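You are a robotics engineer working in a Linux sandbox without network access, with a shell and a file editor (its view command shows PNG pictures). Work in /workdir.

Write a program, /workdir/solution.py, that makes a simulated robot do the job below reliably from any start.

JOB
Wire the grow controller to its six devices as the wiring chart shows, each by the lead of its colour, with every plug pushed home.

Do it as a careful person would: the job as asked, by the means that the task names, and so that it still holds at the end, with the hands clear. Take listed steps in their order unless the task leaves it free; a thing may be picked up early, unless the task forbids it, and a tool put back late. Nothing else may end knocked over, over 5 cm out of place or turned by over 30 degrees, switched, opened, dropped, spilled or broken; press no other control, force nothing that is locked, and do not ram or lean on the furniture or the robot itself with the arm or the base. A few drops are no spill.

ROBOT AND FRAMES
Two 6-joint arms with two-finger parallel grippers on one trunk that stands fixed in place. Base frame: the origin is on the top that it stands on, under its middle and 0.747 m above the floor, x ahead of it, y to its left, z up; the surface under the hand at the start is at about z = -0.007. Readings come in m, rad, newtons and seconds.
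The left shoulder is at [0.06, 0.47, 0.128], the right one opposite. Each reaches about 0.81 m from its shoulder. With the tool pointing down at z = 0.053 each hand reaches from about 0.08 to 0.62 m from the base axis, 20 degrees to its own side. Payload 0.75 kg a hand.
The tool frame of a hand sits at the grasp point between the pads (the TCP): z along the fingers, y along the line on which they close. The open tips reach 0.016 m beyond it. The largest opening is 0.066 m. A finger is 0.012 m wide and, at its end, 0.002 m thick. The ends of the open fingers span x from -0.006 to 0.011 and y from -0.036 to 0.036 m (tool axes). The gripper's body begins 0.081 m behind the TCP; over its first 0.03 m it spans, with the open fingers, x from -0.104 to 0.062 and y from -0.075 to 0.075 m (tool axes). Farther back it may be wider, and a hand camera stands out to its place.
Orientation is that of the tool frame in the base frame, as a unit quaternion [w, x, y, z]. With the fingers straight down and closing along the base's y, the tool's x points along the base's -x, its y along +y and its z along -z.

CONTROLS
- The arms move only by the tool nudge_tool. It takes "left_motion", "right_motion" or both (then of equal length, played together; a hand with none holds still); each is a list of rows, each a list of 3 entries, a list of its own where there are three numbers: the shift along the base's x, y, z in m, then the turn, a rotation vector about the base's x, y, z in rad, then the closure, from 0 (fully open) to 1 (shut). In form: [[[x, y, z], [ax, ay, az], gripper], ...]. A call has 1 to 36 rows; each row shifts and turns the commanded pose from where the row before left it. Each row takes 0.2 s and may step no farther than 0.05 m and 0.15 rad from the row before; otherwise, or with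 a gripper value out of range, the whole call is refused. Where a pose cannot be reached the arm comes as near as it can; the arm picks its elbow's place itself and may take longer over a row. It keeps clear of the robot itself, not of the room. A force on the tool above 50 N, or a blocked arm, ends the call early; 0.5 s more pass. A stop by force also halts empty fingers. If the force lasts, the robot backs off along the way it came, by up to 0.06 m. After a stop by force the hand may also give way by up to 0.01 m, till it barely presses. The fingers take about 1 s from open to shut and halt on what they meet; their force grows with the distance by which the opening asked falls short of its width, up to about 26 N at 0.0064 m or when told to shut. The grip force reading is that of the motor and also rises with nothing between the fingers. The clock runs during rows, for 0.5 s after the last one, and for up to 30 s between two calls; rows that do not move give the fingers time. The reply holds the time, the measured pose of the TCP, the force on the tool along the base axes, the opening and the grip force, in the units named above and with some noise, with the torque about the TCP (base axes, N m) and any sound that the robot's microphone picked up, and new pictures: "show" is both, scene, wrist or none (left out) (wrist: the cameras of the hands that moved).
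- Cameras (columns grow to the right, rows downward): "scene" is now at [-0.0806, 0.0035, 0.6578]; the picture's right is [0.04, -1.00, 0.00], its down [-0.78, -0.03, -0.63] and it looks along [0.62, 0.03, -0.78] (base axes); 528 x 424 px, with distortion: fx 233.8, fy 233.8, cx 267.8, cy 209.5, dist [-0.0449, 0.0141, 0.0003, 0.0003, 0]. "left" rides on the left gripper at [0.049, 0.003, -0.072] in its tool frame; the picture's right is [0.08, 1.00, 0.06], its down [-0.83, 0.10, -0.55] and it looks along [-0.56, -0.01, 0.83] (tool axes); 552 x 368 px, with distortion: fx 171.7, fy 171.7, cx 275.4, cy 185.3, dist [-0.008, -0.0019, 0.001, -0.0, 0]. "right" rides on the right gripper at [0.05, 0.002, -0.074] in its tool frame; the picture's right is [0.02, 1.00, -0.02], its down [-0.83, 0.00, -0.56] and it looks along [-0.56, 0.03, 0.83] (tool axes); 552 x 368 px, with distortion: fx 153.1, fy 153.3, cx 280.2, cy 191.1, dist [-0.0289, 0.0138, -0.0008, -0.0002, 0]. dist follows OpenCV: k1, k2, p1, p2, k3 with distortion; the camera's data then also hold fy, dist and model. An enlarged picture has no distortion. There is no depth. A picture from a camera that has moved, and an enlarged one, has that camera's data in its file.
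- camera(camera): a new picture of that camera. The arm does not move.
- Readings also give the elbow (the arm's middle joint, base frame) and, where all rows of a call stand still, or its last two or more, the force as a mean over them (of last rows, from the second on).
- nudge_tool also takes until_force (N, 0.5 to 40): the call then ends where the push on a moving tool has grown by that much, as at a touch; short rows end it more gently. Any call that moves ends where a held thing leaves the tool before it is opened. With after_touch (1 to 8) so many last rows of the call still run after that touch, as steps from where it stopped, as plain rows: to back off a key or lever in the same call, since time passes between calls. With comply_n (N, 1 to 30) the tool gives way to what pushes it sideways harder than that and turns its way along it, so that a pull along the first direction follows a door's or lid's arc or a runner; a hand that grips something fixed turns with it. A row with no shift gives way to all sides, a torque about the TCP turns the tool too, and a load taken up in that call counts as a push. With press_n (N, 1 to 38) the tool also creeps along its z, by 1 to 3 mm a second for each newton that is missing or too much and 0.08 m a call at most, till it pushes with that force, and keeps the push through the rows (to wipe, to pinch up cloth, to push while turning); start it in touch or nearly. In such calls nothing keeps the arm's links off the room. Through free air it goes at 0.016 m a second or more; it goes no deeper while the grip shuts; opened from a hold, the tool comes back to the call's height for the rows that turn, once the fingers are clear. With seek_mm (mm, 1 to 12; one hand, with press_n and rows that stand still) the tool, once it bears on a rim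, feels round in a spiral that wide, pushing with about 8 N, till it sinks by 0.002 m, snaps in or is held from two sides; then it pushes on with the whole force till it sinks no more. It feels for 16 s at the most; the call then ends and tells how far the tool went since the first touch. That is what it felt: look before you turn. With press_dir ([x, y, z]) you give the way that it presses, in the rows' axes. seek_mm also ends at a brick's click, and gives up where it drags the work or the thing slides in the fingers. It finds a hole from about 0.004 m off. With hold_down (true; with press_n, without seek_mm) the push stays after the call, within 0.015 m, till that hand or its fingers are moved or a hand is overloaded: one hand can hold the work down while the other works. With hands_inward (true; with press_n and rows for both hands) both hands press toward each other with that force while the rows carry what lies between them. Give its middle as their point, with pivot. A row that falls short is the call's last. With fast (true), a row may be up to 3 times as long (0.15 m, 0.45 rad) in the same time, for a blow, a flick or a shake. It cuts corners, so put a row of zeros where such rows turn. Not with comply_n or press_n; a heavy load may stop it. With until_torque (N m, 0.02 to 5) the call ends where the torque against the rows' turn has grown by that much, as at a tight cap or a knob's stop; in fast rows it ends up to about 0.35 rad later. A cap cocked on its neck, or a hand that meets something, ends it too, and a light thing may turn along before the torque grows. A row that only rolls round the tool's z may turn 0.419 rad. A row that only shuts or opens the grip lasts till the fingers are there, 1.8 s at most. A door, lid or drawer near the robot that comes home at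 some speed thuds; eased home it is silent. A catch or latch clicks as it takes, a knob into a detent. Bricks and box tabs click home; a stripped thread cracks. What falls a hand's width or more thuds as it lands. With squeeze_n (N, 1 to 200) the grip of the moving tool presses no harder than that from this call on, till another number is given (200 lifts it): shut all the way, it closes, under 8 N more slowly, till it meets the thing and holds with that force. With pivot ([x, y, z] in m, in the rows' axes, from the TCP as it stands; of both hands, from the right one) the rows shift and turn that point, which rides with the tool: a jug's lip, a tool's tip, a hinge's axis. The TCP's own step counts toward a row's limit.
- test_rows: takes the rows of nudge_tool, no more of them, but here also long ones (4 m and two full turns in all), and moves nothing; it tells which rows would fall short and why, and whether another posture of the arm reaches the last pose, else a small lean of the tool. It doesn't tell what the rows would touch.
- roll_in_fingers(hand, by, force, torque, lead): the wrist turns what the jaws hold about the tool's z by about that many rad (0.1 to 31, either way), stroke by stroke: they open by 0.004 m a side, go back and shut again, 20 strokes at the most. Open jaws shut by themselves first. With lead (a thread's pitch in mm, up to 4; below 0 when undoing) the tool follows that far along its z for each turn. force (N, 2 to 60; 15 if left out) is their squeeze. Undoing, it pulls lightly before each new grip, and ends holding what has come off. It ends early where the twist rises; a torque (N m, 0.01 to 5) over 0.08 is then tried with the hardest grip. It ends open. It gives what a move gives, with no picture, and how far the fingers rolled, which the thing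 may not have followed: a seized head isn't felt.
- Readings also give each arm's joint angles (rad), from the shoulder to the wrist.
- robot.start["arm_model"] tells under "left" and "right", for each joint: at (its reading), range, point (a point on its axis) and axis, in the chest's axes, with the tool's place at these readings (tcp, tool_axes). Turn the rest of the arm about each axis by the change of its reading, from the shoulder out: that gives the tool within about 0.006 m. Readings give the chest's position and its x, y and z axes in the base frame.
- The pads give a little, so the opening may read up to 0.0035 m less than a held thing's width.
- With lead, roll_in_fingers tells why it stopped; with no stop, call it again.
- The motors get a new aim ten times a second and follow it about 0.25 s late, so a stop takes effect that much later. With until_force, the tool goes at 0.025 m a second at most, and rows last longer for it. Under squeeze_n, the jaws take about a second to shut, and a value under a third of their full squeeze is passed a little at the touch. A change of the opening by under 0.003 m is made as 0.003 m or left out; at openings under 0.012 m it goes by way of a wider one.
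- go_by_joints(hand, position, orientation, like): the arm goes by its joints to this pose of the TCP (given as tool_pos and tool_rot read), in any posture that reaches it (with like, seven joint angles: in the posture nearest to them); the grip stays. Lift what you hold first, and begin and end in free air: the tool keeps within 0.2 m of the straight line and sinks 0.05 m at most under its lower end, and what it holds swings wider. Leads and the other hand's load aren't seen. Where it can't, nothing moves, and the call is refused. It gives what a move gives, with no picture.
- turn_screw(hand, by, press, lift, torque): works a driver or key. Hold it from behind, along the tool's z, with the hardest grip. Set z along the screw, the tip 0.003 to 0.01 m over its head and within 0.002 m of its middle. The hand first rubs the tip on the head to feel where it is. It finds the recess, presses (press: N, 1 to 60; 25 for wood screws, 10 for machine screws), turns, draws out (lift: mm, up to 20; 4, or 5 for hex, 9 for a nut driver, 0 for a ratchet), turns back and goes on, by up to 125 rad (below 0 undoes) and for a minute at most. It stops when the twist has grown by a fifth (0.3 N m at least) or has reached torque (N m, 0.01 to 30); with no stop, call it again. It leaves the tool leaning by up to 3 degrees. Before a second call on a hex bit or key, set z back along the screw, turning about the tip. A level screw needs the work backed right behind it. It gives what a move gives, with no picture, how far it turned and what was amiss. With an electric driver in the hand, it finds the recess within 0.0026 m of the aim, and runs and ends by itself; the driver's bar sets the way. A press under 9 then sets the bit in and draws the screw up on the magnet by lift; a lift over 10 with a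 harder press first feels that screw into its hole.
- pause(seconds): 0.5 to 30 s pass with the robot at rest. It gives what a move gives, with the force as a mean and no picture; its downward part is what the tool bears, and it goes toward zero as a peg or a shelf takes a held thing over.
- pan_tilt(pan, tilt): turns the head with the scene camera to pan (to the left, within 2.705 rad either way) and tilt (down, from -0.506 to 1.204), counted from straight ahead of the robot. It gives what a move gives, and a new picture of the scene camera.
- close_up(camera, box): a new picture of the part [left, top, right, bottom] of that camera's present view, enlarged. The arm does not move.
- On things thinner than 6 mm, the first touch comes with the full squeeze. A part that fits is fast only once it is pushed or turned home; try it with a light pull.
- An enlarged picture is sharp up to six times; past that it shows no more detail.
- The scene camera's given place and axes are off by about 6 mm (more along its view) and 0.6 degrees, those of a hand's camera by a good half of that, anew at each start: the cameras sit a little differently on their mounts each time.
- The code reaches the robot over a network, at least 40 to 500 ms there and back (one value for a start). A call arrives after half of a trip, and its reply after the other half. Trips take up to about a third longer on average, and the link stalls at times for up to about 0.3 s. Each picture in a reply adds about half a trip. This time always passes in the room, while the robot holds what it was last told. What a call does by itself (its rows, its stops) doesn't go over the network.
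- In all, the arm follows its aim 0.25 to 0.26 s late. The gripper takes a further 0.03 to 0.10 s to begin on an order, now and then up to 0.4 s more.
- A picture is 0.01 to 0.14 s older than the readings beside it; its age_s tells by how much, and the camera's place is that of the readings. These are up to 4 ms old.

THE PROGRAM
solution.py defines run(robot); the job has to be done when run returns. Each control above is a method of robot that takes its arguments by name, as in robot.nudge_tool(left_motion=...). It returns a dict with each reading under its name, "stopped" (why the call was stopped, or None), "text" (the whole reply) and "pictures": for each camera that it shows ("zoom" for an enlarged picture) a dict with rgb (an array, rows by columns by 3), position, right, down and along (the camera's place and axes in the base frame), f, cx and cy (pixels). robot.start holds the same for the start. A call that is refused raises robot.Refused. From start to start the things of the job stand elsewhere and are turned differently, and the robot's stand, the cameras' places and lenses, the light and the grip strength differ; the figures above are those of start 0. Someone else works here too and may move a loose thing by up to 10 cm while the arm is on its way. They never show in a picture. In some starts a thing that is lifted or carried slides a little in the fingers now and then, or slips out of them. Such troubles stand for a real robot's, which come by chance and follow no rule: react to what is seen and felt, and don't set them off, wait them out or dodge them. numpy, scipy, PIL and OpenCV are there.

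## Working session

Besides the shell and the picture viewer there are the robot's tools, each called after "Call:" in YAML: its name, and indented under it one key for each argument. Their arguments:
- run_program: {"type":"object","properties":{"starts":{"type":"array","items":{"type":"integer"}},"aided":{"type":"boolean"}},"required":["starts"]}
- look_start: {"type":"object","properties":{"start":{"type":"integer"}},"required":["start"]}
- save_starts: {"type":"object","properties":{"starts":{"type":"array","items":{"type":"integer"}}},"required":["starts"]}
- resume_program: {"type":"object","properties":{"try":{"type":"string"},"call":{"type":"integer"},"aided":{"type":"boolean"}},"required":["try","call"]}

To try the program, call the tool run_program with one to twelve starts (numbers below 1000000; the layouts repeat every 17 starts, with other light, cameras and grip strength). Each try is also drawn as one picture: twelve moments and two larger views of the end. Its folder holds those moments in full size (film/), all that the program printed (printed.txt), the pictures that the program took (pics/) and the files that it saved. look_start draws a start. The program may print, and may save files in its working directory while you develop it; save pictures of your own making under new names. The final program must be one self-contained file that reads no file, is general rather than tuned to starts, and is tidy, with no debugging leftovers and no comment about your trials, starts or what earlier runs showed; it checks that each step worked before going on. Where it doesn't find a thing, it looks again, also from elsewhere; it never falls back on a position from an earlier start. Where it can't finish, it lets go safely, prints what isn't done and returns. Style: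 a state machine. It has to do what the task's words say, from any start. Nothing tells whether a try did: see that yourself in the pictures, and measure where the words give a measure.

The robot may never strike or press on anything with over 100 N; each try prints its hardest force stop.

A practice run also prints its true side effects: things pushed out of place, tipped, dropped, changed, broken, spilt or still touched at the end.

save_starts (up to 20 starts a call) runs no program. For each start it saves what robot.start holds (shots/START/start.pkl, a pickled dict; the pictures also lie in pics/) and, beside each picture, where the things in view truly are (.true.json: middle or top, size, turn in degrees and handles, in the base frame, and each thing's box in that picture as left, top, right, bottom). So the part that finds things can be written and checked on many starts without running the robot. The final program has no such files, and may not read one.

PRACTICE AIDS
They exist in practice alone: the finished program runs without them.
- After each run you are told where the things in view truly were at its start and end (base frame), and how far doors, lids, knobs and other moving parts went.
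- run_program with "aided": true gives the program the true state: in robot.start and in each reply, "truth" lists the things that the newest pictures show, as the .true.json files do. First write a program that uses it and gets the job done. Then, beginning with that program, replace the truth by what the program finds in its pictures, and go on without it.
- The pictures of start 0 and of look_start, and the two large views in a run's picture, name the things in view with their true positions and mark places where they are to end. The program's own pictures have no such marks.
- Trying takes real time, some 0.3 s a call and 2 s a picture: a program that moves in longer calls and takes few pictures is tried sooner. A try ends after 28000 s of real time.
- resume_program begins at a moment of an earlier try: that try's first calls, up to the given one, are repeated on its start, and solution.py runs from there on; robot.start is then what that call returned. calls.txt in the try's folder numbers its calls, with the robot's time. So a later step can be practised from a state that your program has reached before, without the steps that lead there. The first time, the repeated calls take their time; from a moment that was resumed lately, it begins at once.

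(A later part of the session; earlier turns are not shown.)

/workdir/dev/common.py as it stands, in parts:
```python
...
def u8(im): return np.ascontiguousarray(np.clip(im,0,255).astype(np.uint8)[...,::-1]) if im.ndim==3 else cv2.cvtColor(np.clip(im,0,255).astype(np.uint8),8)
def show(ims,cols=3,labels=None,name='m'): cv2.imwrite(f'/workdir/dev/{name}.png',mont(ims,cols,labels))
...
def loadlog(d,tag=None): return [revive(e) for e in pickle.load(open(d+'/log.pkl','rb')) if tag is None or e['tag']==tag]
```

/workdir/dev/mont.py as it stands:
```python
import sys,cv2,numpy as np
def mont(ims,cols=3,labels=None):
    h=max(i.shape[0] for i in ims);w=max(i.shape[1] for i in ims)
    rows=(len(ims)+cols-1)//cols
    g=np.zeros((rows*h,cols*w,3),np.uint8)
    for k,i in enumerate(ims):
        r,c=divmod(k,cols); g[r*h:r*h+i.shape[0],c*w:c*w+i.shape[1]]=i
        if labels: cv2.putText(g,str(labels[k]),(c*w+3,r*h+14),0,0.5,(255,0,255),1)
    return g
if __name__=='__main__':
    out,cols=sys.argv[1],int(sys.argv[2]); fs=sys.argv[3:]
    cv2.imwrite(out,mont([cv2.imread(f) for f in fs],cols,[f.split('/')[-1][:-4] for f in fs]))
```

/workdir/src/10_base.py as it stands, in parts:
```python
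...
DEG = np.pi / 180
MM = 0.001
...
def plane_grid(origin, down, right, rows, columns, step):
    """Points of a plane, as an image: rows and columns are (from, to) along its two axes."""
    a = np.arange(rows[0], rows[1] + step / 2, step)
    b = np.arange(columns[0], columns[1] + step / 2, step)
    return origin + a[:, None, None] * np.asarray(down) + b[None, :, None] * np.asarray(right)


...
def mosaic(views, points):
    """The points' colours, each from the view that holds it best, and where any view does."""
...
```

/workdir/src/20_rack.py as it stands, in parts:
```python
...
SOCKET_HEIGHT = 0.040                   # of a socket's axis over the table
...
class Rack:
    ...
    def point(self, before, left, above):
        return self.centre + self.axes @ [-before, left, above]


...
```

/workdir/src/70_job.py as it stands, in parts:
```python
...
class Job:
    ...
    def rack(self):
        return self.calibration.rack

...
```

```bash
cd /workdir && cat src/25_chart.py dev/harness.py dev/aid.py dev/common.py dev/build.sh dev/snaps.py
```

```text
INKS = {"red": (0.75, 0.2, 0.2), "blue": (0.22, 0.35, 0.72), "yellow": (0.92, 0.78, 0.2),
        "green": (0.28, 0.62, 0.3), "black": (0.2, 0.2, 0.2), "white": (0.95, 0.95, 0.95)}


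def chart_grid(rack, step):
    upward = np.cos(CHART_LEAN) * UP + np.sin(CHART_LEAN) * rack.inward
    foot = rack.point(-CHART_FOOT[0], 0, CHART_FOOT[1])
    return plane_grid(foot, -upward, -rack.left, (-0.25, -0.01), (-0.23, 0.23), step)


def lines_across(strip, step):
    """The colours of the six lines that cross a strip of the chart, from the left, or None."""
    profile = strip.mean(0)
    paper = ndimage.median_filter(profile, (int(0.03 / step), 1))
    profile = profile / paper
    inked = (profile.min(1) < 0.86) & (np.abs(np.log(paper)).max(1) < 0.25)
    labels, _ = ndimage.label(ndimage.binary_closing(inked, np.ones(int(0.009 / step))))
    runs = [run for (run,) in ndimage.find_objects(labels)
            if 0.005 < (run.stop - run.start) * step < 0.017]
    if len(runs) != 6:
        return None
    columns = [(run.start + run.stop - 1) // 2 for run in runs]
    distance = np.linalg.norm(profile[columns, None] - list(INKS.values()), axis=2)
    lines, inks = linear_sum_assignment(distance ** 2)
    return [list(INKS)[k] for k in inks] if distance[lines, inks].max() < 0.4 else None


def read_chart(view, rack):
    """For each lead's colour, its socket on the controller and its device's socket, or None."""
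    step = 0.5 * MM
    sheet = view.sample(chart_grid(rack, step)) + 1
    middle = sheet[:, sheet.shape[1] // 6:-sheet.shape[1] // 6]
    sheet /= np.percentile(middle, 70, axis=(0, 1))
    labels, _ = ndimage.label((np.ptp(middle, axis=2) > 0.3).sum(1) * step > 0.008)
    if not labels.any():
        return None
    rows = np.flatnonzero(labels == np.argmax(np.bincount(labels)[1:]) + 1)
    orders = []
    for end in (rows, rows[::-1]):
        strips = (sheet[end[k:k + 6]] for k in range(4, len(end) // 5, 2))
        orders.append(next(filter(None, (lines_across(strip, step) for strip in strips)), None))
    if not all(orders):
        return None
    return {colour: (orders[0].index(colour), 6 + orders[1].index(colour)) for colour in INKS}



# ======== dev harness (not part of the final program)
import pickle, sys, time, traceback
np.set_printoptions(precision=2, suppress=True, linewidth=220)
LOG=[];KEEP={}
def dbg(*a): print(*a,file=_logf);_logf.flush()
def keep(tag,**kw): LOG.append(dict(tag=tag,call=Spy.n,**kw))
class Spy:
    n=0;last=None;truth={}
    def __init__(s,robot): s._r=robot;s.start=robot.start;s.Refused=robot.Refused;s.note(robot.start)
    def note(s,r):
        t=r.get('truth')
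        if t: Spy.truth=[x for x in (t['things'] if isinstance(t,dict) else t) if 'plug' in x['name']]
    def __getattr__(s,name):
        f=getattr(s._r,name)
        def g(**kw):
            t=time.time();r=f(**kw);Spy.n+=1;s.note(r)
            if 'time' in r: Spy.last=r
            LOG.append(dict(tag='call',call=Spy.n,name=name,kw=kw,dt=time.time()-t,r={k:v for k,v in r.items() if k!='pictures'}))
            if r['stopped']: dbg('  [%d] STOP'%Spy.n,r['stopped'])
            for l in r['text'].split('\n'):
                if 'sound' in l.lower() or 'heard' in l.lower(): dbg('  [%d]'%Spy.n,l[:200])
            return r
        return g
def wrapf(owner,name,after):
    f=owner[name] if isinstance(owner,dict) else getattr(owner,name)
    def g(*a,**kw):
        out=f(*a,**kw);after(out,*a,**kw);return out
    if isinstance(owner,dict): owner[name]=g
    else: setattr(owner,name,g)
def _mv(out,arm,place,axes=None,**kw):
    place=np.reshape(place,(-1,3))[-1];e=(arm.pose[0]-place)/MM;keep('move',side=arm.side,q=arm.joints,cmd=arm.command,err=e,kw=kw)
    if VERBOSE: dbg('  [%d] move'%Spy.n,arm.side,np.round(place/MM),'err',np.round(e,1),'w %.1f'%(arm.opening/MM))
VERBOSE=True
wrapf(Arm,'move',_mv)
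def _sv(out,c):
    m=np.linalg.norm(c.misses(c.state),axis=1);e=c.sightings[-1][0]
    dbg('solve n',len(m),c.sightings[-1][2],'med %.2f max %.1f'%(out,m.max()),np.degrees(e.error[:9]),e.error[9:]/MM,'rack',c.rack.centre/MM)
wrapf(Calibration,'solve',_sv)
_lc=locate_camera
def locate_camera(arm,views):
    m=arm.mount_place.copy();keep('fingers',side=arm.side,views=views,mount=m);_lc(arm,views);dbg('camera',arm.side,m/MM,'shift',(arm.mount_place-m)/MM)
def run(robot):
    global _logf
    _logf=open('log.txt','w');t=time.time();LOG.clear();Spy.n=0
    try: main(Spy(robot))
    except Exception: dbg(traceback.format_exc());print('EXC',traceback.format_exc()[-300:])
    finally:
        dbg('calls',Spy.n,'real %.0f'%(time.time()-t),'sim',Spy.last and Spy.last['time'])
        def plain(o):
            if isinstance(o,dict): return {k:plain(v) for k,v in o.items()}
            if isinstance(o,(list,tuple)): return [plain(v) for v in o]
            if hasattr(o,'__dict__'): return {'__class__':type(o).__name__,**{k:plain(v) for k,v in o.__dict__.items() if k!='robot'}}
            return o
        pickle.dump(plain(LOG),open('log.pkl','wb'))
def tplugs(col): return [t for t in Spy.truth if t['name']==col+' plug']
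def tnear(col,p): return min(tplugs(col),key=lambda t:np.linalg.norm(np.array(t['centre'])-p))
def tstr(col,p):
    try: t=tnear(col,p)
    except ValueError: return 'no truth'
    return '%s %s'%(np.array(t['centre'])/MM,{k:v for k,v in t.items() if k in('yaw','tilt','turn','yaw_deg','tilt_deg')})
def revive(o):
    if isinstance(o,dict):
        if '__class__' in o:
            x=object.__new__(globals()[o['__class__']]);x.__dict__.update({k:revive(v) for k,v in o.items() if k!='__class__'});return x
        return {k:revive(v) for k,v in o.items()}
    if isinstance(o,list): return [revive(v) for v in o]
    return o
def restore_arm(robot,run):
    e=revive([e for e in pickle.load(open('/workdir/runs/%s/log.pkl'%run,'rb')) if e['tag']=='snap'][-1]);arm=e['arm'];arm.robot=robot;arm.read(robot.start);arm.command=arm.joints+lead_of(arm.joints,np.array([-1,1,-1,0,0,0]));return arm,e['rack']
import sys,glob,json,pickle,os,time;os.system('rm -f /workdir/dev/m.png');sys.path.insert(0,'/workdir/dev')
for _f in sorted(glob.glob('/workdir/src/*.py')): exec(compile(open(_f).read(),_f,'exec'))
from mont import mont
np.set_printoptions(precision=2,suppress=True,linewidth=200)
def loadview(f):
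    c=json.load(open(f[:-4]+'.json'));c['rgb']=cv2.imread(f)[...,::-1].copy();return View(c)
def truth0(s):
    seen={}
    for c in('scene','left','right'):
        for t in json.load(open(f'/workdir/shots/{s}/pics/000_{c}.true.json'))['things']:
            if 'plug' in t['name']:seen[tuple(t['centre'])]=t
    return list(seen.values())
def table_z(s): return float(np.median([t['foot_top_z'][0] for t in truth0(s%17)]))
def u8(im): return np.ascontiguousarray(np.clip(im,0,255).astype(np.uint8)[...,::-1]) if im.ndim==3 else cv2.cvtColor(np.clip(im,0,255).astype(np.uint8),8)
def show(ims,cols=3,labels=None,name='m'): cv2.imwrite(f'/workdir/dev/{name}.png',mont(ims,cols,labels))
def revive(o):
    if isinstance(o,dict):
        if '__class__' in o:
            x=object.__new__(globals()[o['__class__']]);x.__dict__.update({k:revive(v) for k,v in o.items() if k!='__class__'})
            if o['__class__']=='Calibration': x.sightings=[([y for y in x.eyes if getattr(y,'side',0)==getattr(e,'side',0)][0],*r) for e,*r in x.sightings]
            return x
        return {k:revive(v) for k,v in o.items()}
    if isinstance(o,list): return [revive(v) for v in o]
    return o
def loadlog(d,tag=None): return [revive(e) for e in pickle.load(open(d+'/log.pkl','rb')) if tag is None or e['tag']==tag]
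#!/bin/bash
# usage: dev/build.sh [experiment.py]   (no argument: the clean final program)
cd /workdir
if [ -n "$1" ]; then cat src/*.py dev/harness.py "$1" > solution.py; else cat src/*.py > solution.py; fi
python -c "import ast;ast.parse(open('solution.py').read())" && wc -l solution.py
from common import *
L=loadlog(sys.argv[1],'snap');sel=eval(sys.argv[2]) if len(sys.argv)>2 else slice(None)
L=L[sel] if isinstance(sel,slice) else [L[i] for i in sel]
sc=float(sys.argv[3]) if len(sys.argv)>3 else .6
show([cv2.resize(u8(e['view'].rgb),None,fx=sc,fy=sc,interpolation=cv2.INTER_AREA)[::-1,::-1] for e in L],int(1700/(552*sc)),['%d %s'%(e['call'],e['name']) for e in L])
```

```bash
cd /workdir && cat dev/e_ins.py dev/e_push.py dev/e_cal.py; cat runs/017_start17/calls.txt | cut -c1-160 | tail -50; ls runs/017_start17 runs/014_start17
```

```text
def tplugs(col): return [t for t in Spy.truth if t['name']==col+' plug']
def tnear(col,p): return min(tplugs(col),key=lambda t:np.linalg.norm(np.array(t['centre'])-p))
def tstr(col,p):
    try: t=tnear(col,p)
    except ValueError: return 'no truth'
    return '%s %s'%(np.array(t['centre'])/MM,{k:v for k,v in t.items() if k in('yaw','tilt','turn','yaw_deg','tilt_deg')})
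def main(robot):
    global VERBOSE
    VERBOSE=False
    job=Job(robot);job.survey();arm=job.arms[0];job.calibrate_arm(arm)
    cal=job.calibration;rng=np.random.default_rng(1)
    G=hand_axes(0,WORK_TILT).T@np.array([0,0,-.0112]);D=hand_axes(0,WORK_TILT).T@[1,0,0]
    for col,near,no in(('white',[.399,.032,0],3),('red',[.309,.166,0],1)):
        rack=job.rack;VERBOSE=True
        def snap(tag,hw=.4):
            v=arm.look(arm.pose[0]+arm.pose[1]@G,hw);keep('snap',name=tag,view=v,pose=arm.pose,rack=job.rack,truth=Spy.truth,arm=arm)
            dbg('   ',tag,'grip pt',(arm.pose[0]+arm.pose[1]@G)/MM,'truth',tstr(col,arm.pose[0]));return v
        arm.move(np.array(near)+.09*UP,hand_axes(0,WORK_TILT));arm.look(arm.pose[0]-.05*UP,.9)
        t=tnear(col,np.array(near));c=np.array(t['centre']);h=(t['yaw']+90)*DEG;ax=hand_axes(h,WORK_TILT);back=.002*(col=='white')
        arm.open_to(.03);p=c-ax@G-back*level(h)
        arm.move(p+.04*UP,ax);arm.move(p+.012*UP,ax,stride=.01);arm.move(p-.002*UP,ax,stride=.005,trust=0)
        arm.grip(0);arm.move(p+.06*UP,ax);snap('lifted')
        ax=hand_axes(rack.heading,WORK_TILT);TIP=G+(t['size'][2]/2+back)*D
        at=lambda d,o=(0,0):job.rack.sockets[no]+job.rack.axes@[d,*o]-ax@TIP
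        tip=lambda:(arm.pose[0]+arm.pose[1]@TIP-job.rack.sockets[no])@job.rack.axes/MM
        arm.move(at(-.03)+.02*UP,ax);arm.move([at(-.03),at(-.014)],ax,stride=.005);v=snap('pre');dbg(cal.sight(arm,v,4*MM,[no]),tip());cal.solve();dbg(tip())
        VERBOSE=False
        for k in range(3): arm.move([at(-.016),at(-.003)],ax,stride=.003,trust=1 if k==0 else .5);dbg('trial',tip())
        snap('near')
        for k in range(14):
            o=rng.uniform(-1.8,1.8,2)*MM
            arm.move([at(-.016),at(-.003)],ax,stride=.003,trust=.5);a=tip()
            arm.move([at(-.012,o),at(.003,o)],ax,stride=.003,trust=0);dbg('trial',a,'aim',o/MM,'tip',tip())
        for k in range(5):
            arm.move([at(-.012),at(.003)],ax,stride=.003,trust=0);dbg('tip',tip())
            if tip()[0]>1.5:break
        snap('in')
        for d in np.arange(.007,.04,.004):
            arm.move(at(d),ax,trust=0,stride=.004);dbg(Spy.n,'d',round(d/MM),'tip',tip(),'F',Spy.last['left_wrist_force'],'w',arm.opening)
        snap('home')
        arm.move(arm.pose[0]-.001*rack.inward,ax,trust=0);dbg(tip());arm.grip(.022);snap('open');arm.move(arm.pose[0]+.04*UP-.01*rack.inward);snap('away',.6)
def tplugs(col): return [t for t in Spy.truth if t['name']==col+' plug']
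def tnear(col,p): return min(tplugs(col),key=lambda t:np.linalg.norm(np.array(t['centre'])-p))
def tstr(col,p):
    try: t=tnear(col,p)
    except ValueError: return 'no truth'
    return '%s %s'%(np.array(t['centre'])/MM,{k:v for k,v in t.items() if k in('yaw','tilt','turn','yaw_deg','tilt_deg')})
def revive(o):
    if isinstance(o,dict):
        if '__class__' in o:
            x=object.__new__(globals()[o['__class__']]);x.__dict__.update({k:revive(v) for k,v in o.items() if k!='__class__'});return x
        return {k:revive(v) for k,v in o.items()}
    if isinstance(o,list): return [revive(v) for v in o]
    return o
def restore_arm(robot,run):
    e=revive([e for e in pickle.load(open('/workdir/runs/%s/log.pkl'%run,'rb')) if e['tag']=='snap'][-1]);arm=e['arm'];arm.robot=robot;arm.snaps=0;arm.read(robot.start);arm.command=arm.joints+lead_of(arm.joints,np.array([-1,1,-1,0,0,0]));return arm,e['rack']
def main(robot):
    global VERBOSE
    VERBOSE=False
    arm,rack=restore_arm(robot,'014_start17');robot.start=pickle.load(open('/workdir/shots/17/start.pkl','rb'));arm.closure=1.0;no=3
    G=hand_axes(0,WORK_TILT).T@np.array([0,0,-.0112]);D=hand_axes(0,WORK_TILT).T@[1,0,0]
    ax=hand_axes(rack.heading,WORK_TILT);TIP=G+.0278*D
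    at=lambda d,o=(0,0):rack.sockets[no]+rack.axes@[d,*o]-ax@TIP
    tip=lambda:(arm.pose[0]+arm.pose[1]@TIP-rack.sockets[no])@rack.axes/MM
    def rep(tag): dbg(Spy.n,tag,'t',Spy.last['time'],'tip',tip(),'rot',turn_between(ax,arm.pose[1])/DEG,'F',Spy.last['left_wrist_force'],Spy.last['left_torque'],'w',arm.opening)
    def snap(tag,hw=.4):
        v=arm.look(arm.pose[0]+arm.pose[1]@G,hw);keep('snap',name=tag,view=v,pose=arm.pose,rack=rack,truth=Spy.truth,arm=arm);dbg('   truth',tstr('white',arm.pose[0]))
    for k in range(3): arm.move([at(-.016),at(-.003)],ax,stride=.003,trust=1 if k==0 else .5);rep('trial')
    arm.move([at(-.012),at(.003)],ax,stride=.003,trust=0);rep('mouth')
    P=lambda f:arm.push(arm.pose[0]+arm.pose[1]@TIP,rack.inward,f)
    for f in range(2,30,2):
        P(f);rep('push%d'%f)
        if arm.snaps:break
    P(f+3);rep('more');snap('home');P(0);rep('slack');snap('slack')
    for f in range(-2,-25,-2):
        P(f);rep('pull%d'%f)
        if tip()[0]<9:break
    for f in range(3,30,3):
        P(f);rep('push%d'%f)
        if arm.snaps>1:break
    P(0);arm.grip(.022);rep('open');snap('open');arm.move(arm.pose[0]+.025*UP);snap('away',.6);arm.move(arm.pose[0]+.02*UP);snap('away',.7)
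    keep('snap',name='head',view=Head(robot).correct(close_up(robot,'scene',(rack.centre-View(robot.start['pictures']['scene']).place)@View(robot.start['pictures']['scene']).axes,.2)))
def tplugs(col): return [t for t in Spy.truth if t['name']==col+' plug']
def tnear(col,p): return min(tplugs(col),key=lambda t:np.linalg.norm(np.array(t['centre'])-p))
def tstr(col,p):
    try: t=tnear(col,p)
    except ValueError: return 'no truth'
    return '%s %s'%(np.array(t['centre'])/MM,{k:v for k,v in t.items() if k in('yaw','tilt','turn','yaw_deg','tilt_deg')})
def main(robot):
    job=Job(robot);job.survey();dbg(job.wiring,job.calibration.radii);job.calibrate();rack=job.rack
    views=[];T={}
    for l in(.3,0,-.3):
        views.append(job.head.look(rack.point(.14,l,-.03),0.25));T.update({tuple(t['centre']):t for t in Spy.truth})
    keep('cal',cal=job.calibration,views=views,truth=list(T.values()))
    for arm in job.arms:
        arm.open_to(.03);done=set()
        for t in T.values():
            c=np.array(t['centre']);ax=hand_axes((t['yaw']+90)*DEG,WORK_TILT);p=c+.05*UP
            if t['name'] not in done and (t['name'][:3] in('red','yel','whi'))==(arm.sign>0) and reachable(arm,rack,p,ax,.01) and rack.local(p)[0]<-.04:
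                done.add(t['name']);arm.move(p+.04*UP,ax);arm.move(p,ax);keep('hover',view=arm.look(c,.6),truth=Spy.truth,aim=t,side=arm.side);arm.move(p+.04*UP,ax)
        job.park(arm)
26 35.2 s close_up
27 37.1 s nudge_tool
28 37.3 s close_up
29 38.9 s nudge_tool
30 40.7 s nudge_tool
31 42.4 s nudge_tool
32 44.1 s nudge_tool
33 45.9 s nudge_tool
34 46.1 s close_up
35 48.1 s nudge_tool
36 51.5 s nudge_tool
37 51.7 s close_up
38 54.7 s nudge_tool
39 58.3 s nudge_tool
40 61.8 s nudge_tool
41 65.6 s nudge_tool
42 69.1 s nudge_tool
43 72.6 s nudge_tool
44 76.0 s nudge_tool
45 77.1 s nudge_tool
46 78.2 s nudge_tool
47 79.4 s nudge_tool
48 80.5 s nudge_tool
49 81.7 s nudge_tool
50 82.8 s nudge_tool
51 84.1 s nudge_tool
52 84.3 s close_up
53 86.0 s nudge_tool
54 86.2 s close_up
55 87.5 s nudge_tool
56 88.6 s nudge_tool
57 89.8 s nudge_tool
58 90.9 s nudge_tool
59 92.0 s nudge_tool
60 93.2 s nudge_tool
61 94.5 s nudge_tool
62 95.6 s nudge_tool
63 96.7 s nudge_tool
64 97.9 s nudge_tool
65 99.0 s nudge_tool
66 100.5 s nudge_tool
67 102.4 s nudge_tool
68 104.0 s nudge_tool
69 105.1 s nudge_tool
70 105.3 s close_up
71 106.8 s nudge_tool
72 107.0 s close_up
73 108.4 s nudge_tool
74 108.7 s close_up
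75 109.0 s close_up
runs/014_start17:
calls.txt
film
film.png
log.pkl
log.txt
pics
printed.txt
solution.py

runs/017_start17:
calls.txt
film
film.png
log.pkl
log.txt
pics
printed.txt
solution.py
```

View /workdir/start0/pics/000_scene.png

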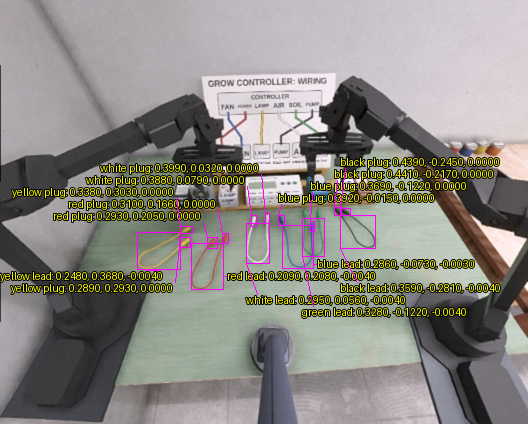

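```bash
cd /workdir && cat > dev/t_top.py <<'E'
from common import *
ims=[];lab=[]
for s in sys.argv[1:]:
    e=loadlog(f'/workdir/runs/013_start{s}','cal')[0];rack=e['cal'].rack
    g=plane_grid(rack.point(0,0,-SOCKET_HEIGHT+.007),-rack.inward,-rack.left,(-.03,.33),(-.5,.5),.6*MM)
    im,seen=mosaic(e['views'],g);ims.append(u8(im));lab.append(s)
    print(e['views'][0].f,e['views'][0].rgb.shape)
show(ims,1,lab)
E
cd dev && python t_top.py 18 20 && cat ../runs/014_start17/log.txt | tail -42 | cut -c1-170
```

```text
Traceback (most recent call last):
  File "/workdir/dev/t_top.py", line 4, in <module>
    e=loadlog(f'/workdir/runs/013_start{s}','cal')[0];rack=e['cal'].rack
      ~~~~~~~^^^^^^^^^^^^^^^^^^^^^^^^^^^^^^^^^^^^^
  File "/workdir/dev/common.py", line 25, in loadlog
    def loadlog(d,tag=None): return [revive(e) for e in pickle.load(open(d+'/log.pkl','rb')) if tag is None or e['tag']==tag]
                                     ~~~~~~^^^
  File "/workdir/dev/common.py", line 22, in revive
    return {k:revive(v) for k,v in o.items()}
              ~~~~~~^^^
  File "/workdir/dev/common.py", line 19, in revive
    x=object.__new__(globals()[o['__class__']]);x.__dict__.update({k:revive(v) for k,v in o.items() if k!='__class__'})
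                                                                     ~~~~~~^^^
  File "/workdir/dev/common.py", line 23, in revive
    if isinstance(o,list): return [revive(v) for v in o]
                                   ~~~~~~^^^
  File "/workdir/dev/common.py", line 19, in revive
    x=object.__new__(globals()[o['__class__']]);x.__dict__.update({k:revive(v) for k,v in o.items() if k!='__class__'})
                                                                     ~~~~~~^^^
  File "/workdir/dev/common.py", line 19, in revive
    x=object.__new__(globals()[o['__class__']]);x.__dict__.update({k:revive(v) for k,v in o.items() if k!='__class__'})
                     ~~~~~~~~~^^^^^^^^^^^^^^^^
KeyError: 'Play'
```

View /workdir/dev/m.png

```text
The path /workdir/dev/m.png does not exist. Please provide a valid path.
```

```bash
cd /workdir/dev && echo "class Play: pass" >> common.py && python t_top.py 18 20 && cat ../runs/014_start17/log.txt | tail -12 | cut -c1-170
```

```text
1003.6 (425, 528, 3)
1026.6 (425, 528, 3)
    try: main(Spy(robot))
         ~~~~^^^^^^^^^^^^
  File "solution.py", line 885, in main
    arm.move(at(d),ax,trust=0,stride=.004);dbg(Spy.n,'d',round(d/MM),'tip',tip(),'F',Spy.last['left_wrist_force'],'w',arm.opening)
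    ~~~~~~~~^^^^^^^^^^^^^^^^^^^^^^^^^^^^^^
  File "solution.py", line 819, in g
    out=f(*a,**kw);after(out,*a,**kw);return out
  File "solution.py", line 528, in move
    raise Trouble(f"the {self.side} arm was stopped: {stopped}")
<run_path>.Trouble: the left arm was stopped: stopped in row 7 (left hand): the force on the tool passed its limit at 50 N (the readings are from after the stop); the com

calls 79 real 277 sim 187.7
```

View /workdir/dev/m.png

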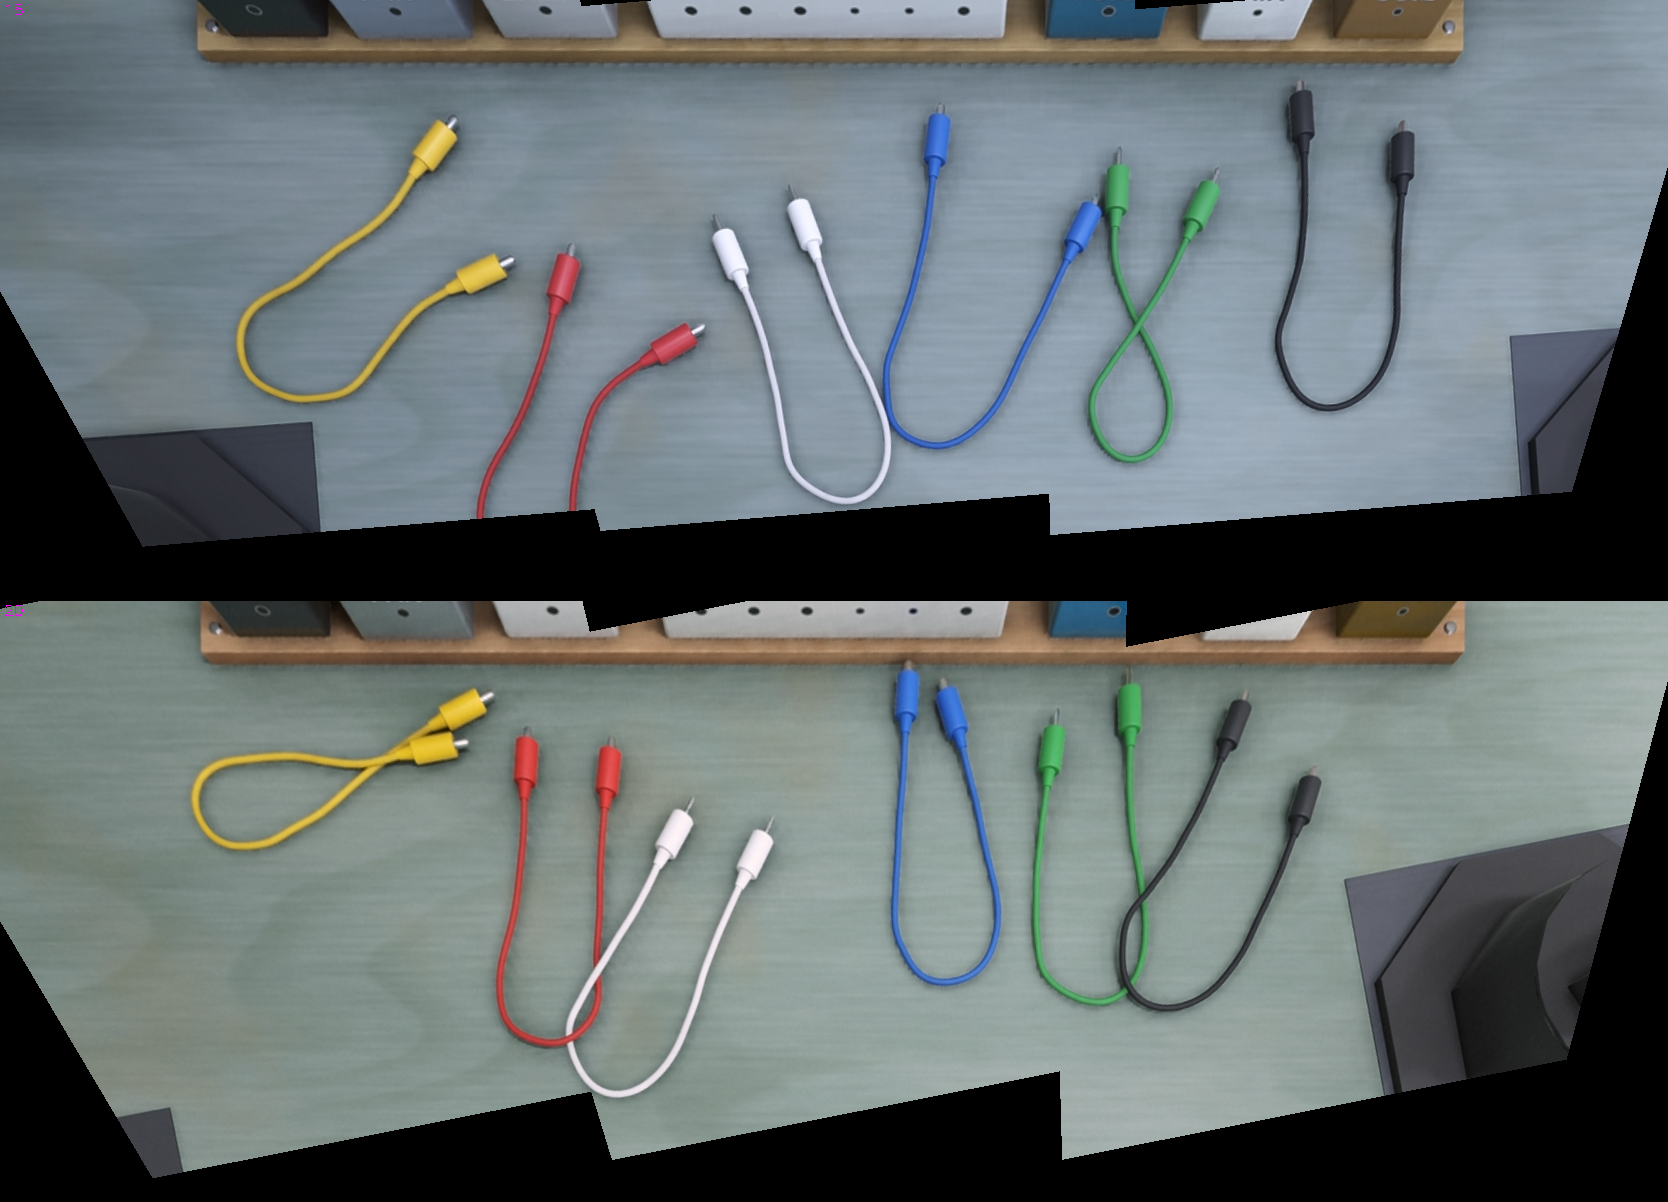

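```bash
cd /workdir/dev && cat > t_top.py <<'E'
from common import *
ims=[];lab=[]
for s in sys.argv[1:]:
    e=loadlog(f'/workdir/runs/013_start{s}','cal')[0];rack=e['cal'].rack
    g=plane_grid(rack.point(0,0,-SOCKET_HEIGHT+.007),-rack.inward,-rack.left,(-.03,.3),(-.5,.5),1.2*MM)
    im,seen=mosaic(e['views'],g);ims.append(u8(im));lab.append(s+' %s %.0f'%(np.round(rack.centre[:2],2),rack.heading/DEG))
show(ims,2,lab)
E
python t_top.py 19 21 22 23 25 28 29 30 31 32
```

```text
(no output)
```

View /workdir/dev/m.png

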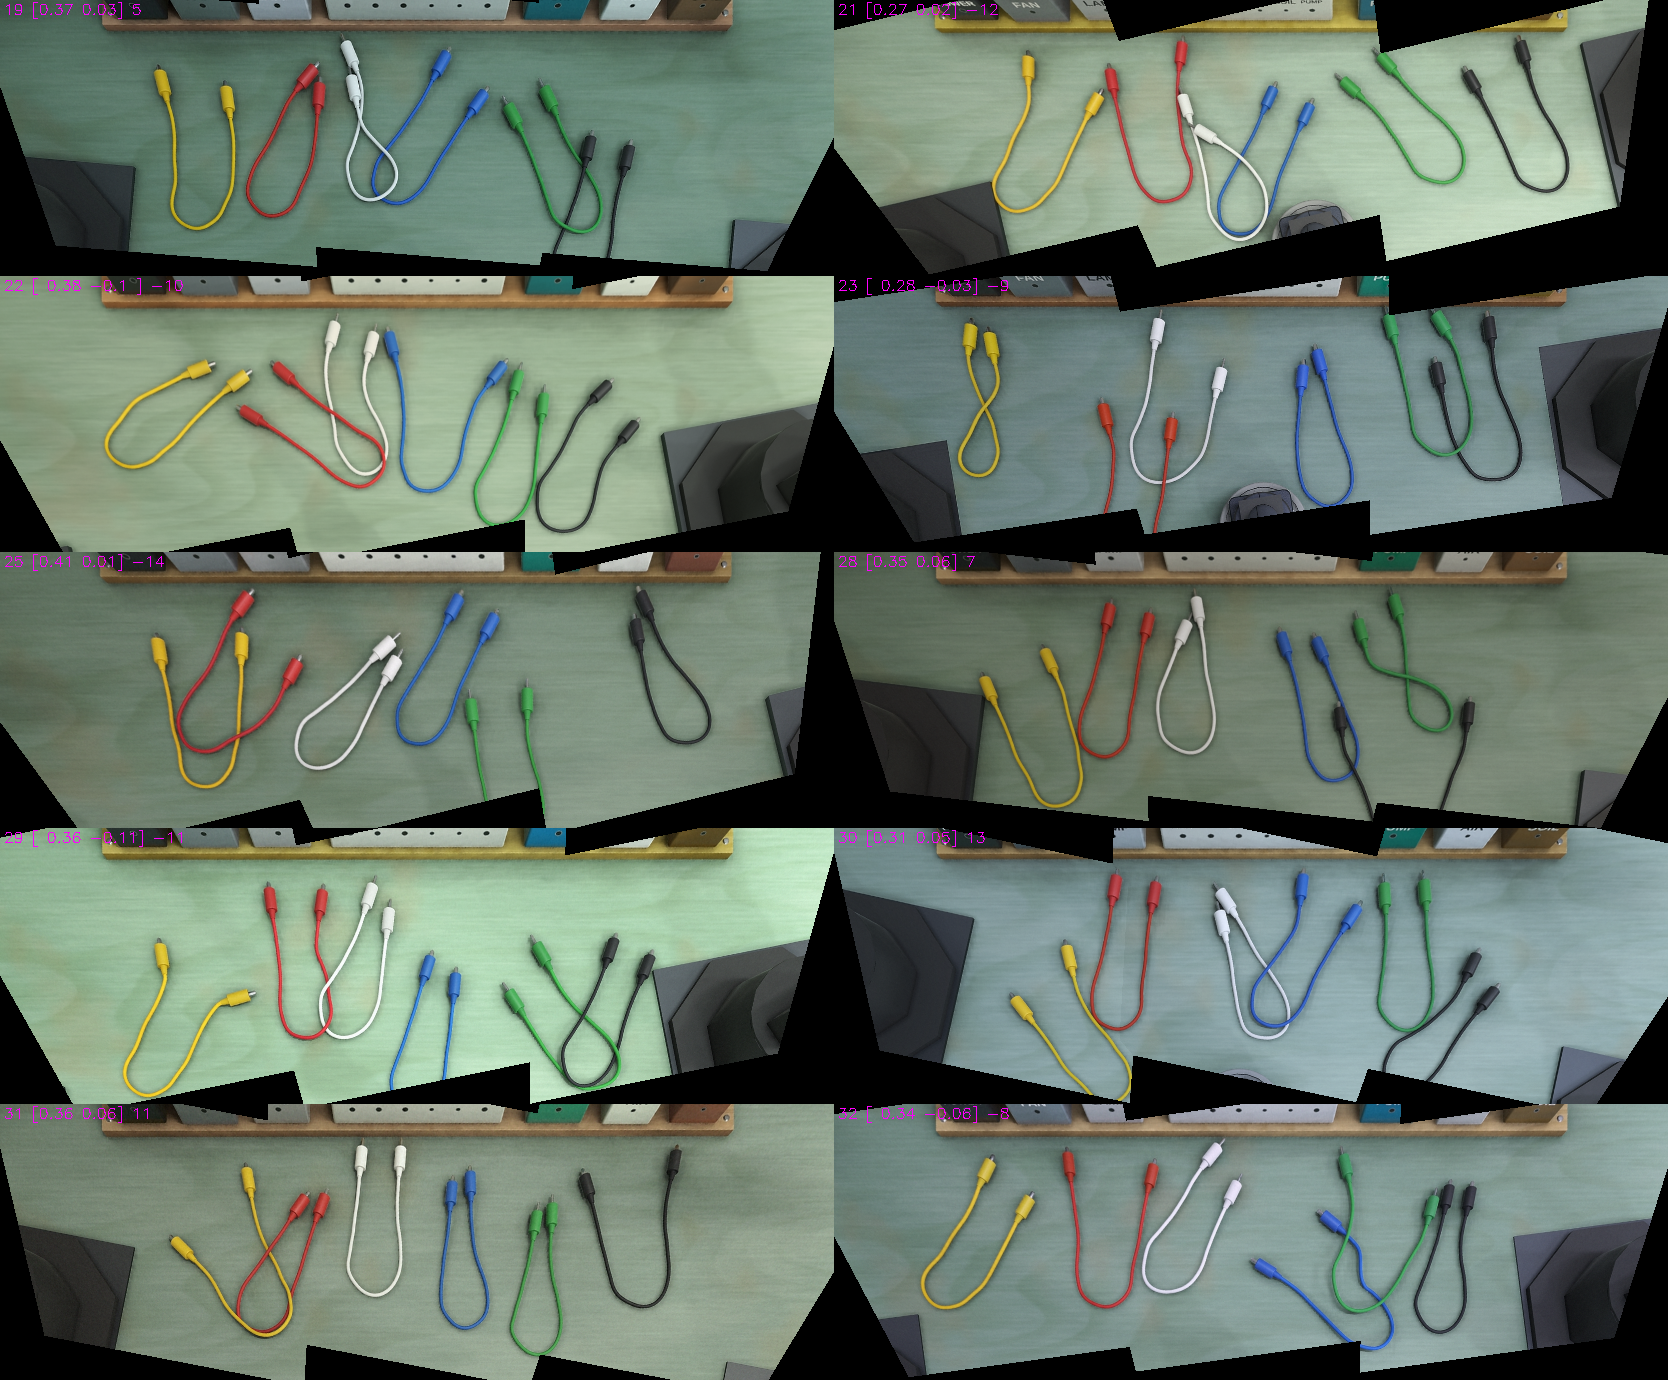

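```bash
cd /workdir/dev && cat > t_hov.py <<'E'
from common import *
ims=[];lab=[]
for s in sys.argv[1:]:
    for e in loadlog(f'/workdir/runs/013_start{s}','hover'):
        ims.append(cv2.resize(u8(e['view'].rgb)[::-1,::-1],None,fx=.6,fy=.6,interpolation=cv2.INTER_AREA));lab.append(s+' '+e['aim']['name'])
show(ims,5,lab)
E
python t_hov.py 19 21 25 29 32
```

```text
(no output)
```

View /workdir/dev/m.png

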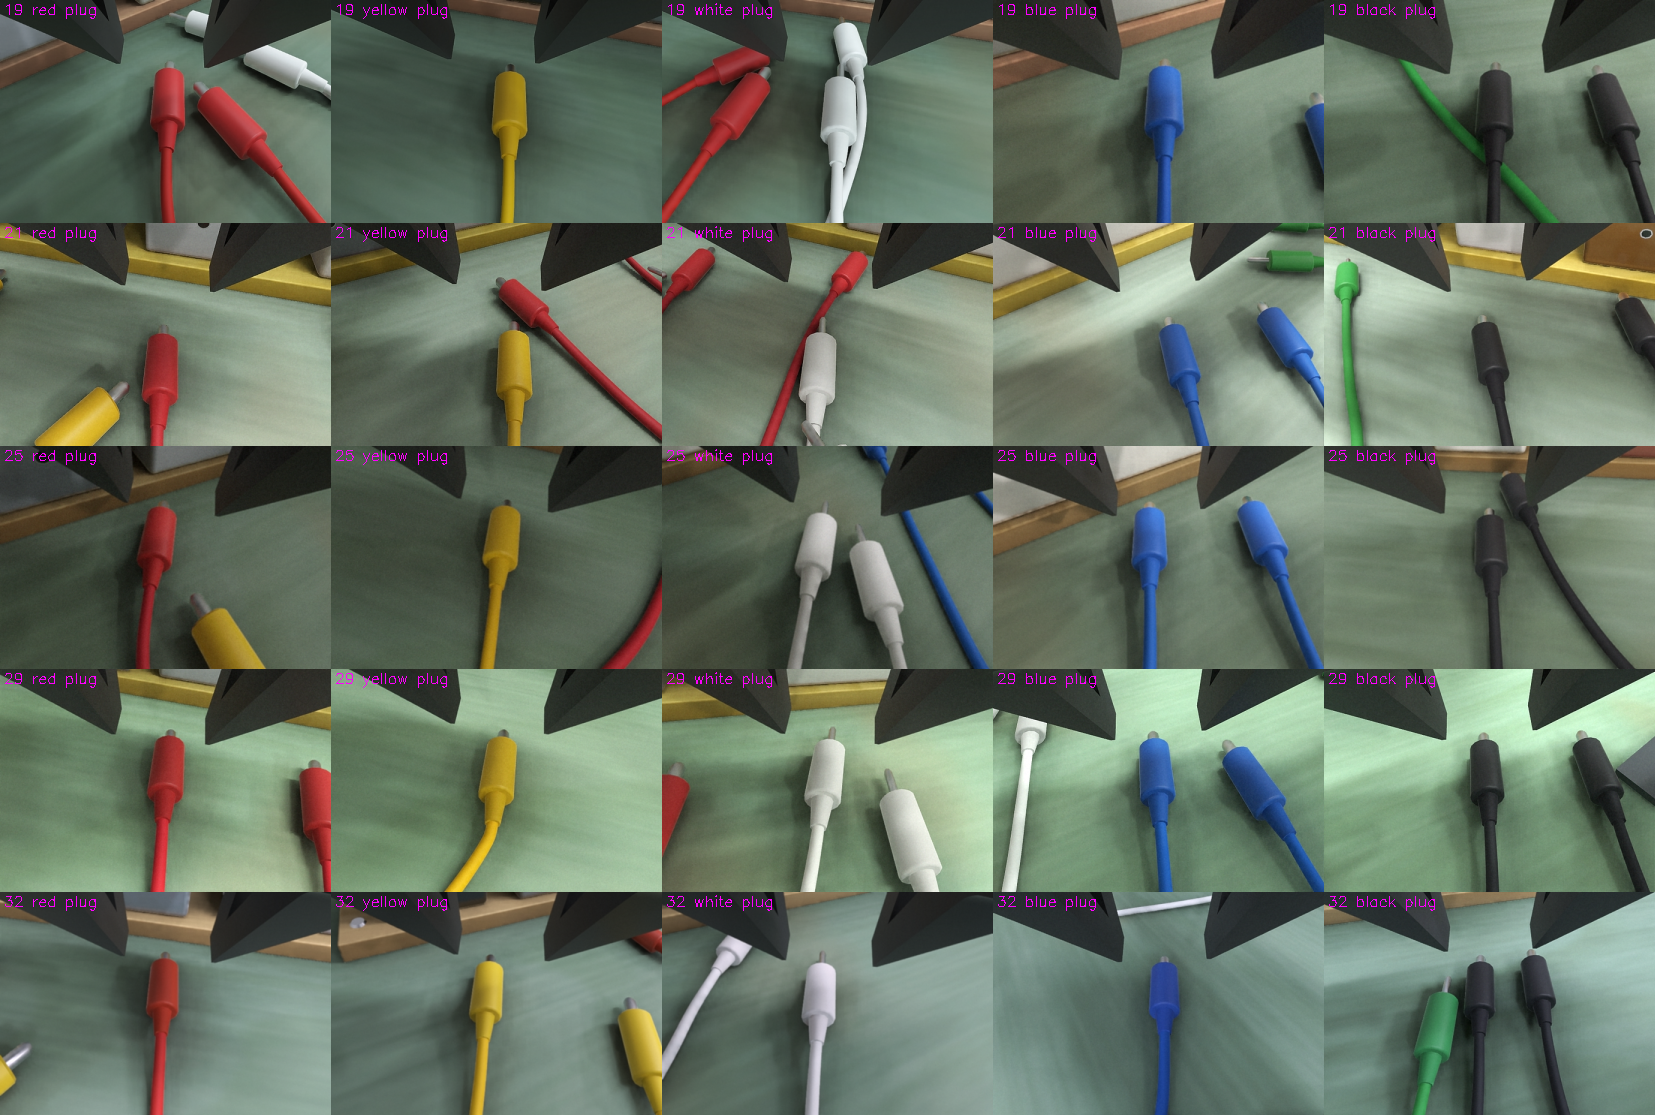

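```bash
cd /workdir/dev && python - <<'E'
from common import *
ims=[];lab=[]
for r in ('011_start17','014_start17'):
    for e in loadlog('../runs/'+r,'snap')[:3]:
        ims.append(u8(e['view'].rgb)[::-1,::-1]);lab.append(e['name'])
show(ims,3,lab)
for s in (18,19,20,21,22,23,25,28,29,30,31,32):
    e=loadlog(f'/workdir/runs/013_start{s}','cal')[0];rack=e['cal'].rack
    d={}
    for t in e['truth']: d.setdefault(t['name'][:3],[]).append([int(round(x*1000)) for x in t['size']])
    print(s,'%.2f'%(rack.pitch/MM),{k:v[0] for k,v in d.items()})
print(e['truth'][0])
E
```

```text
18 31.07 {'red': [14, 14, 44], 'blu': [14, 14, 44], 'yel': [14, 14, 44], 'bla': [14, 14, 44], 'whi': [14, 14, 48]}
19 31.96 {'red': [14, 14, 45], 'blu': [14, 14, 45], 'yel': [14, 14, 45], 'bla': [14, 14, 45], 'whi': [14, 14, 50]}
20 30.27 {'red': [13, 13, 43], 'blu': [13, 13, 43], 'yel': [13, 13, 43], 'bla': [13, 13, 43], 'whi': [13, 13, 47]}
21 29.75 {'red': [13, 13, 42], 'blu': [13, 13, 42], 'yel': [13, 13, 42], 'bla': [13, 13, 42], 'whi': [13, 13, 46]}
22 30.37 {'red': [13, 13, 43], 'blu': [13, 13, 43], 'yel': [13, 13, 43], 'bla': [13, 13, 43], 'whi': [13, 13, 47]}
23 31.57 {'red': [14, 14, 45], 'blu': [14, 14, 45], 'yel': [14, 14, 45], 'bla': [14, 14, 45], 'whi': [14, 14, 49]}
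25 31.92 {'red': [14, 14, 45], 'blu': [14, 14, 45], 'yel': [14, 14, 45], 'bla': [14, 14, 45], 'whi': [14, 14, 50]}
28 30.30 {'red': [13, 13, 43], 'blu': [13, 13, 43], 'yel': [13, 13, 43], 'bla': [13, 13, 43], 'whi': [13, 13, 47]}
29 31.08 {'red': [14, 14, 44], 'blu': [14, 14, 44], 'yel': [14, 14, 44], 'bla': [14, 14, 44], 'whi': [14, 14, 49]}
30 31.88 {'red': [14, 14, 45], 'blu': [14, 14, 45], 'yel': [14, 14, 45], 'bla': [14, 14, 45], 'whi': [14, 14, 50]}
31 30.13 {'red': [13, 13, 43], 'blu': [13, 13, 43], 'yel': [13, 13, 43], 'bla': [13, 13, 43], 'whi': [13, 13, 47]}
32 29.54 {'red': [13, 13, 42], 'blu': [13, 13, 42], 'yel': [13, 13, 42], 'bla': [13, 13, 42], 'whi': [13, 13, 46]}
{'name': 'red plug', 'centre': [0.32, 0.157, 0.005], 'size': [0.013, 0.013, 0.042], 'yaw': -91.0, 'tilt': 90, 'foot_top_z': [-0.002, 0.011]}
```

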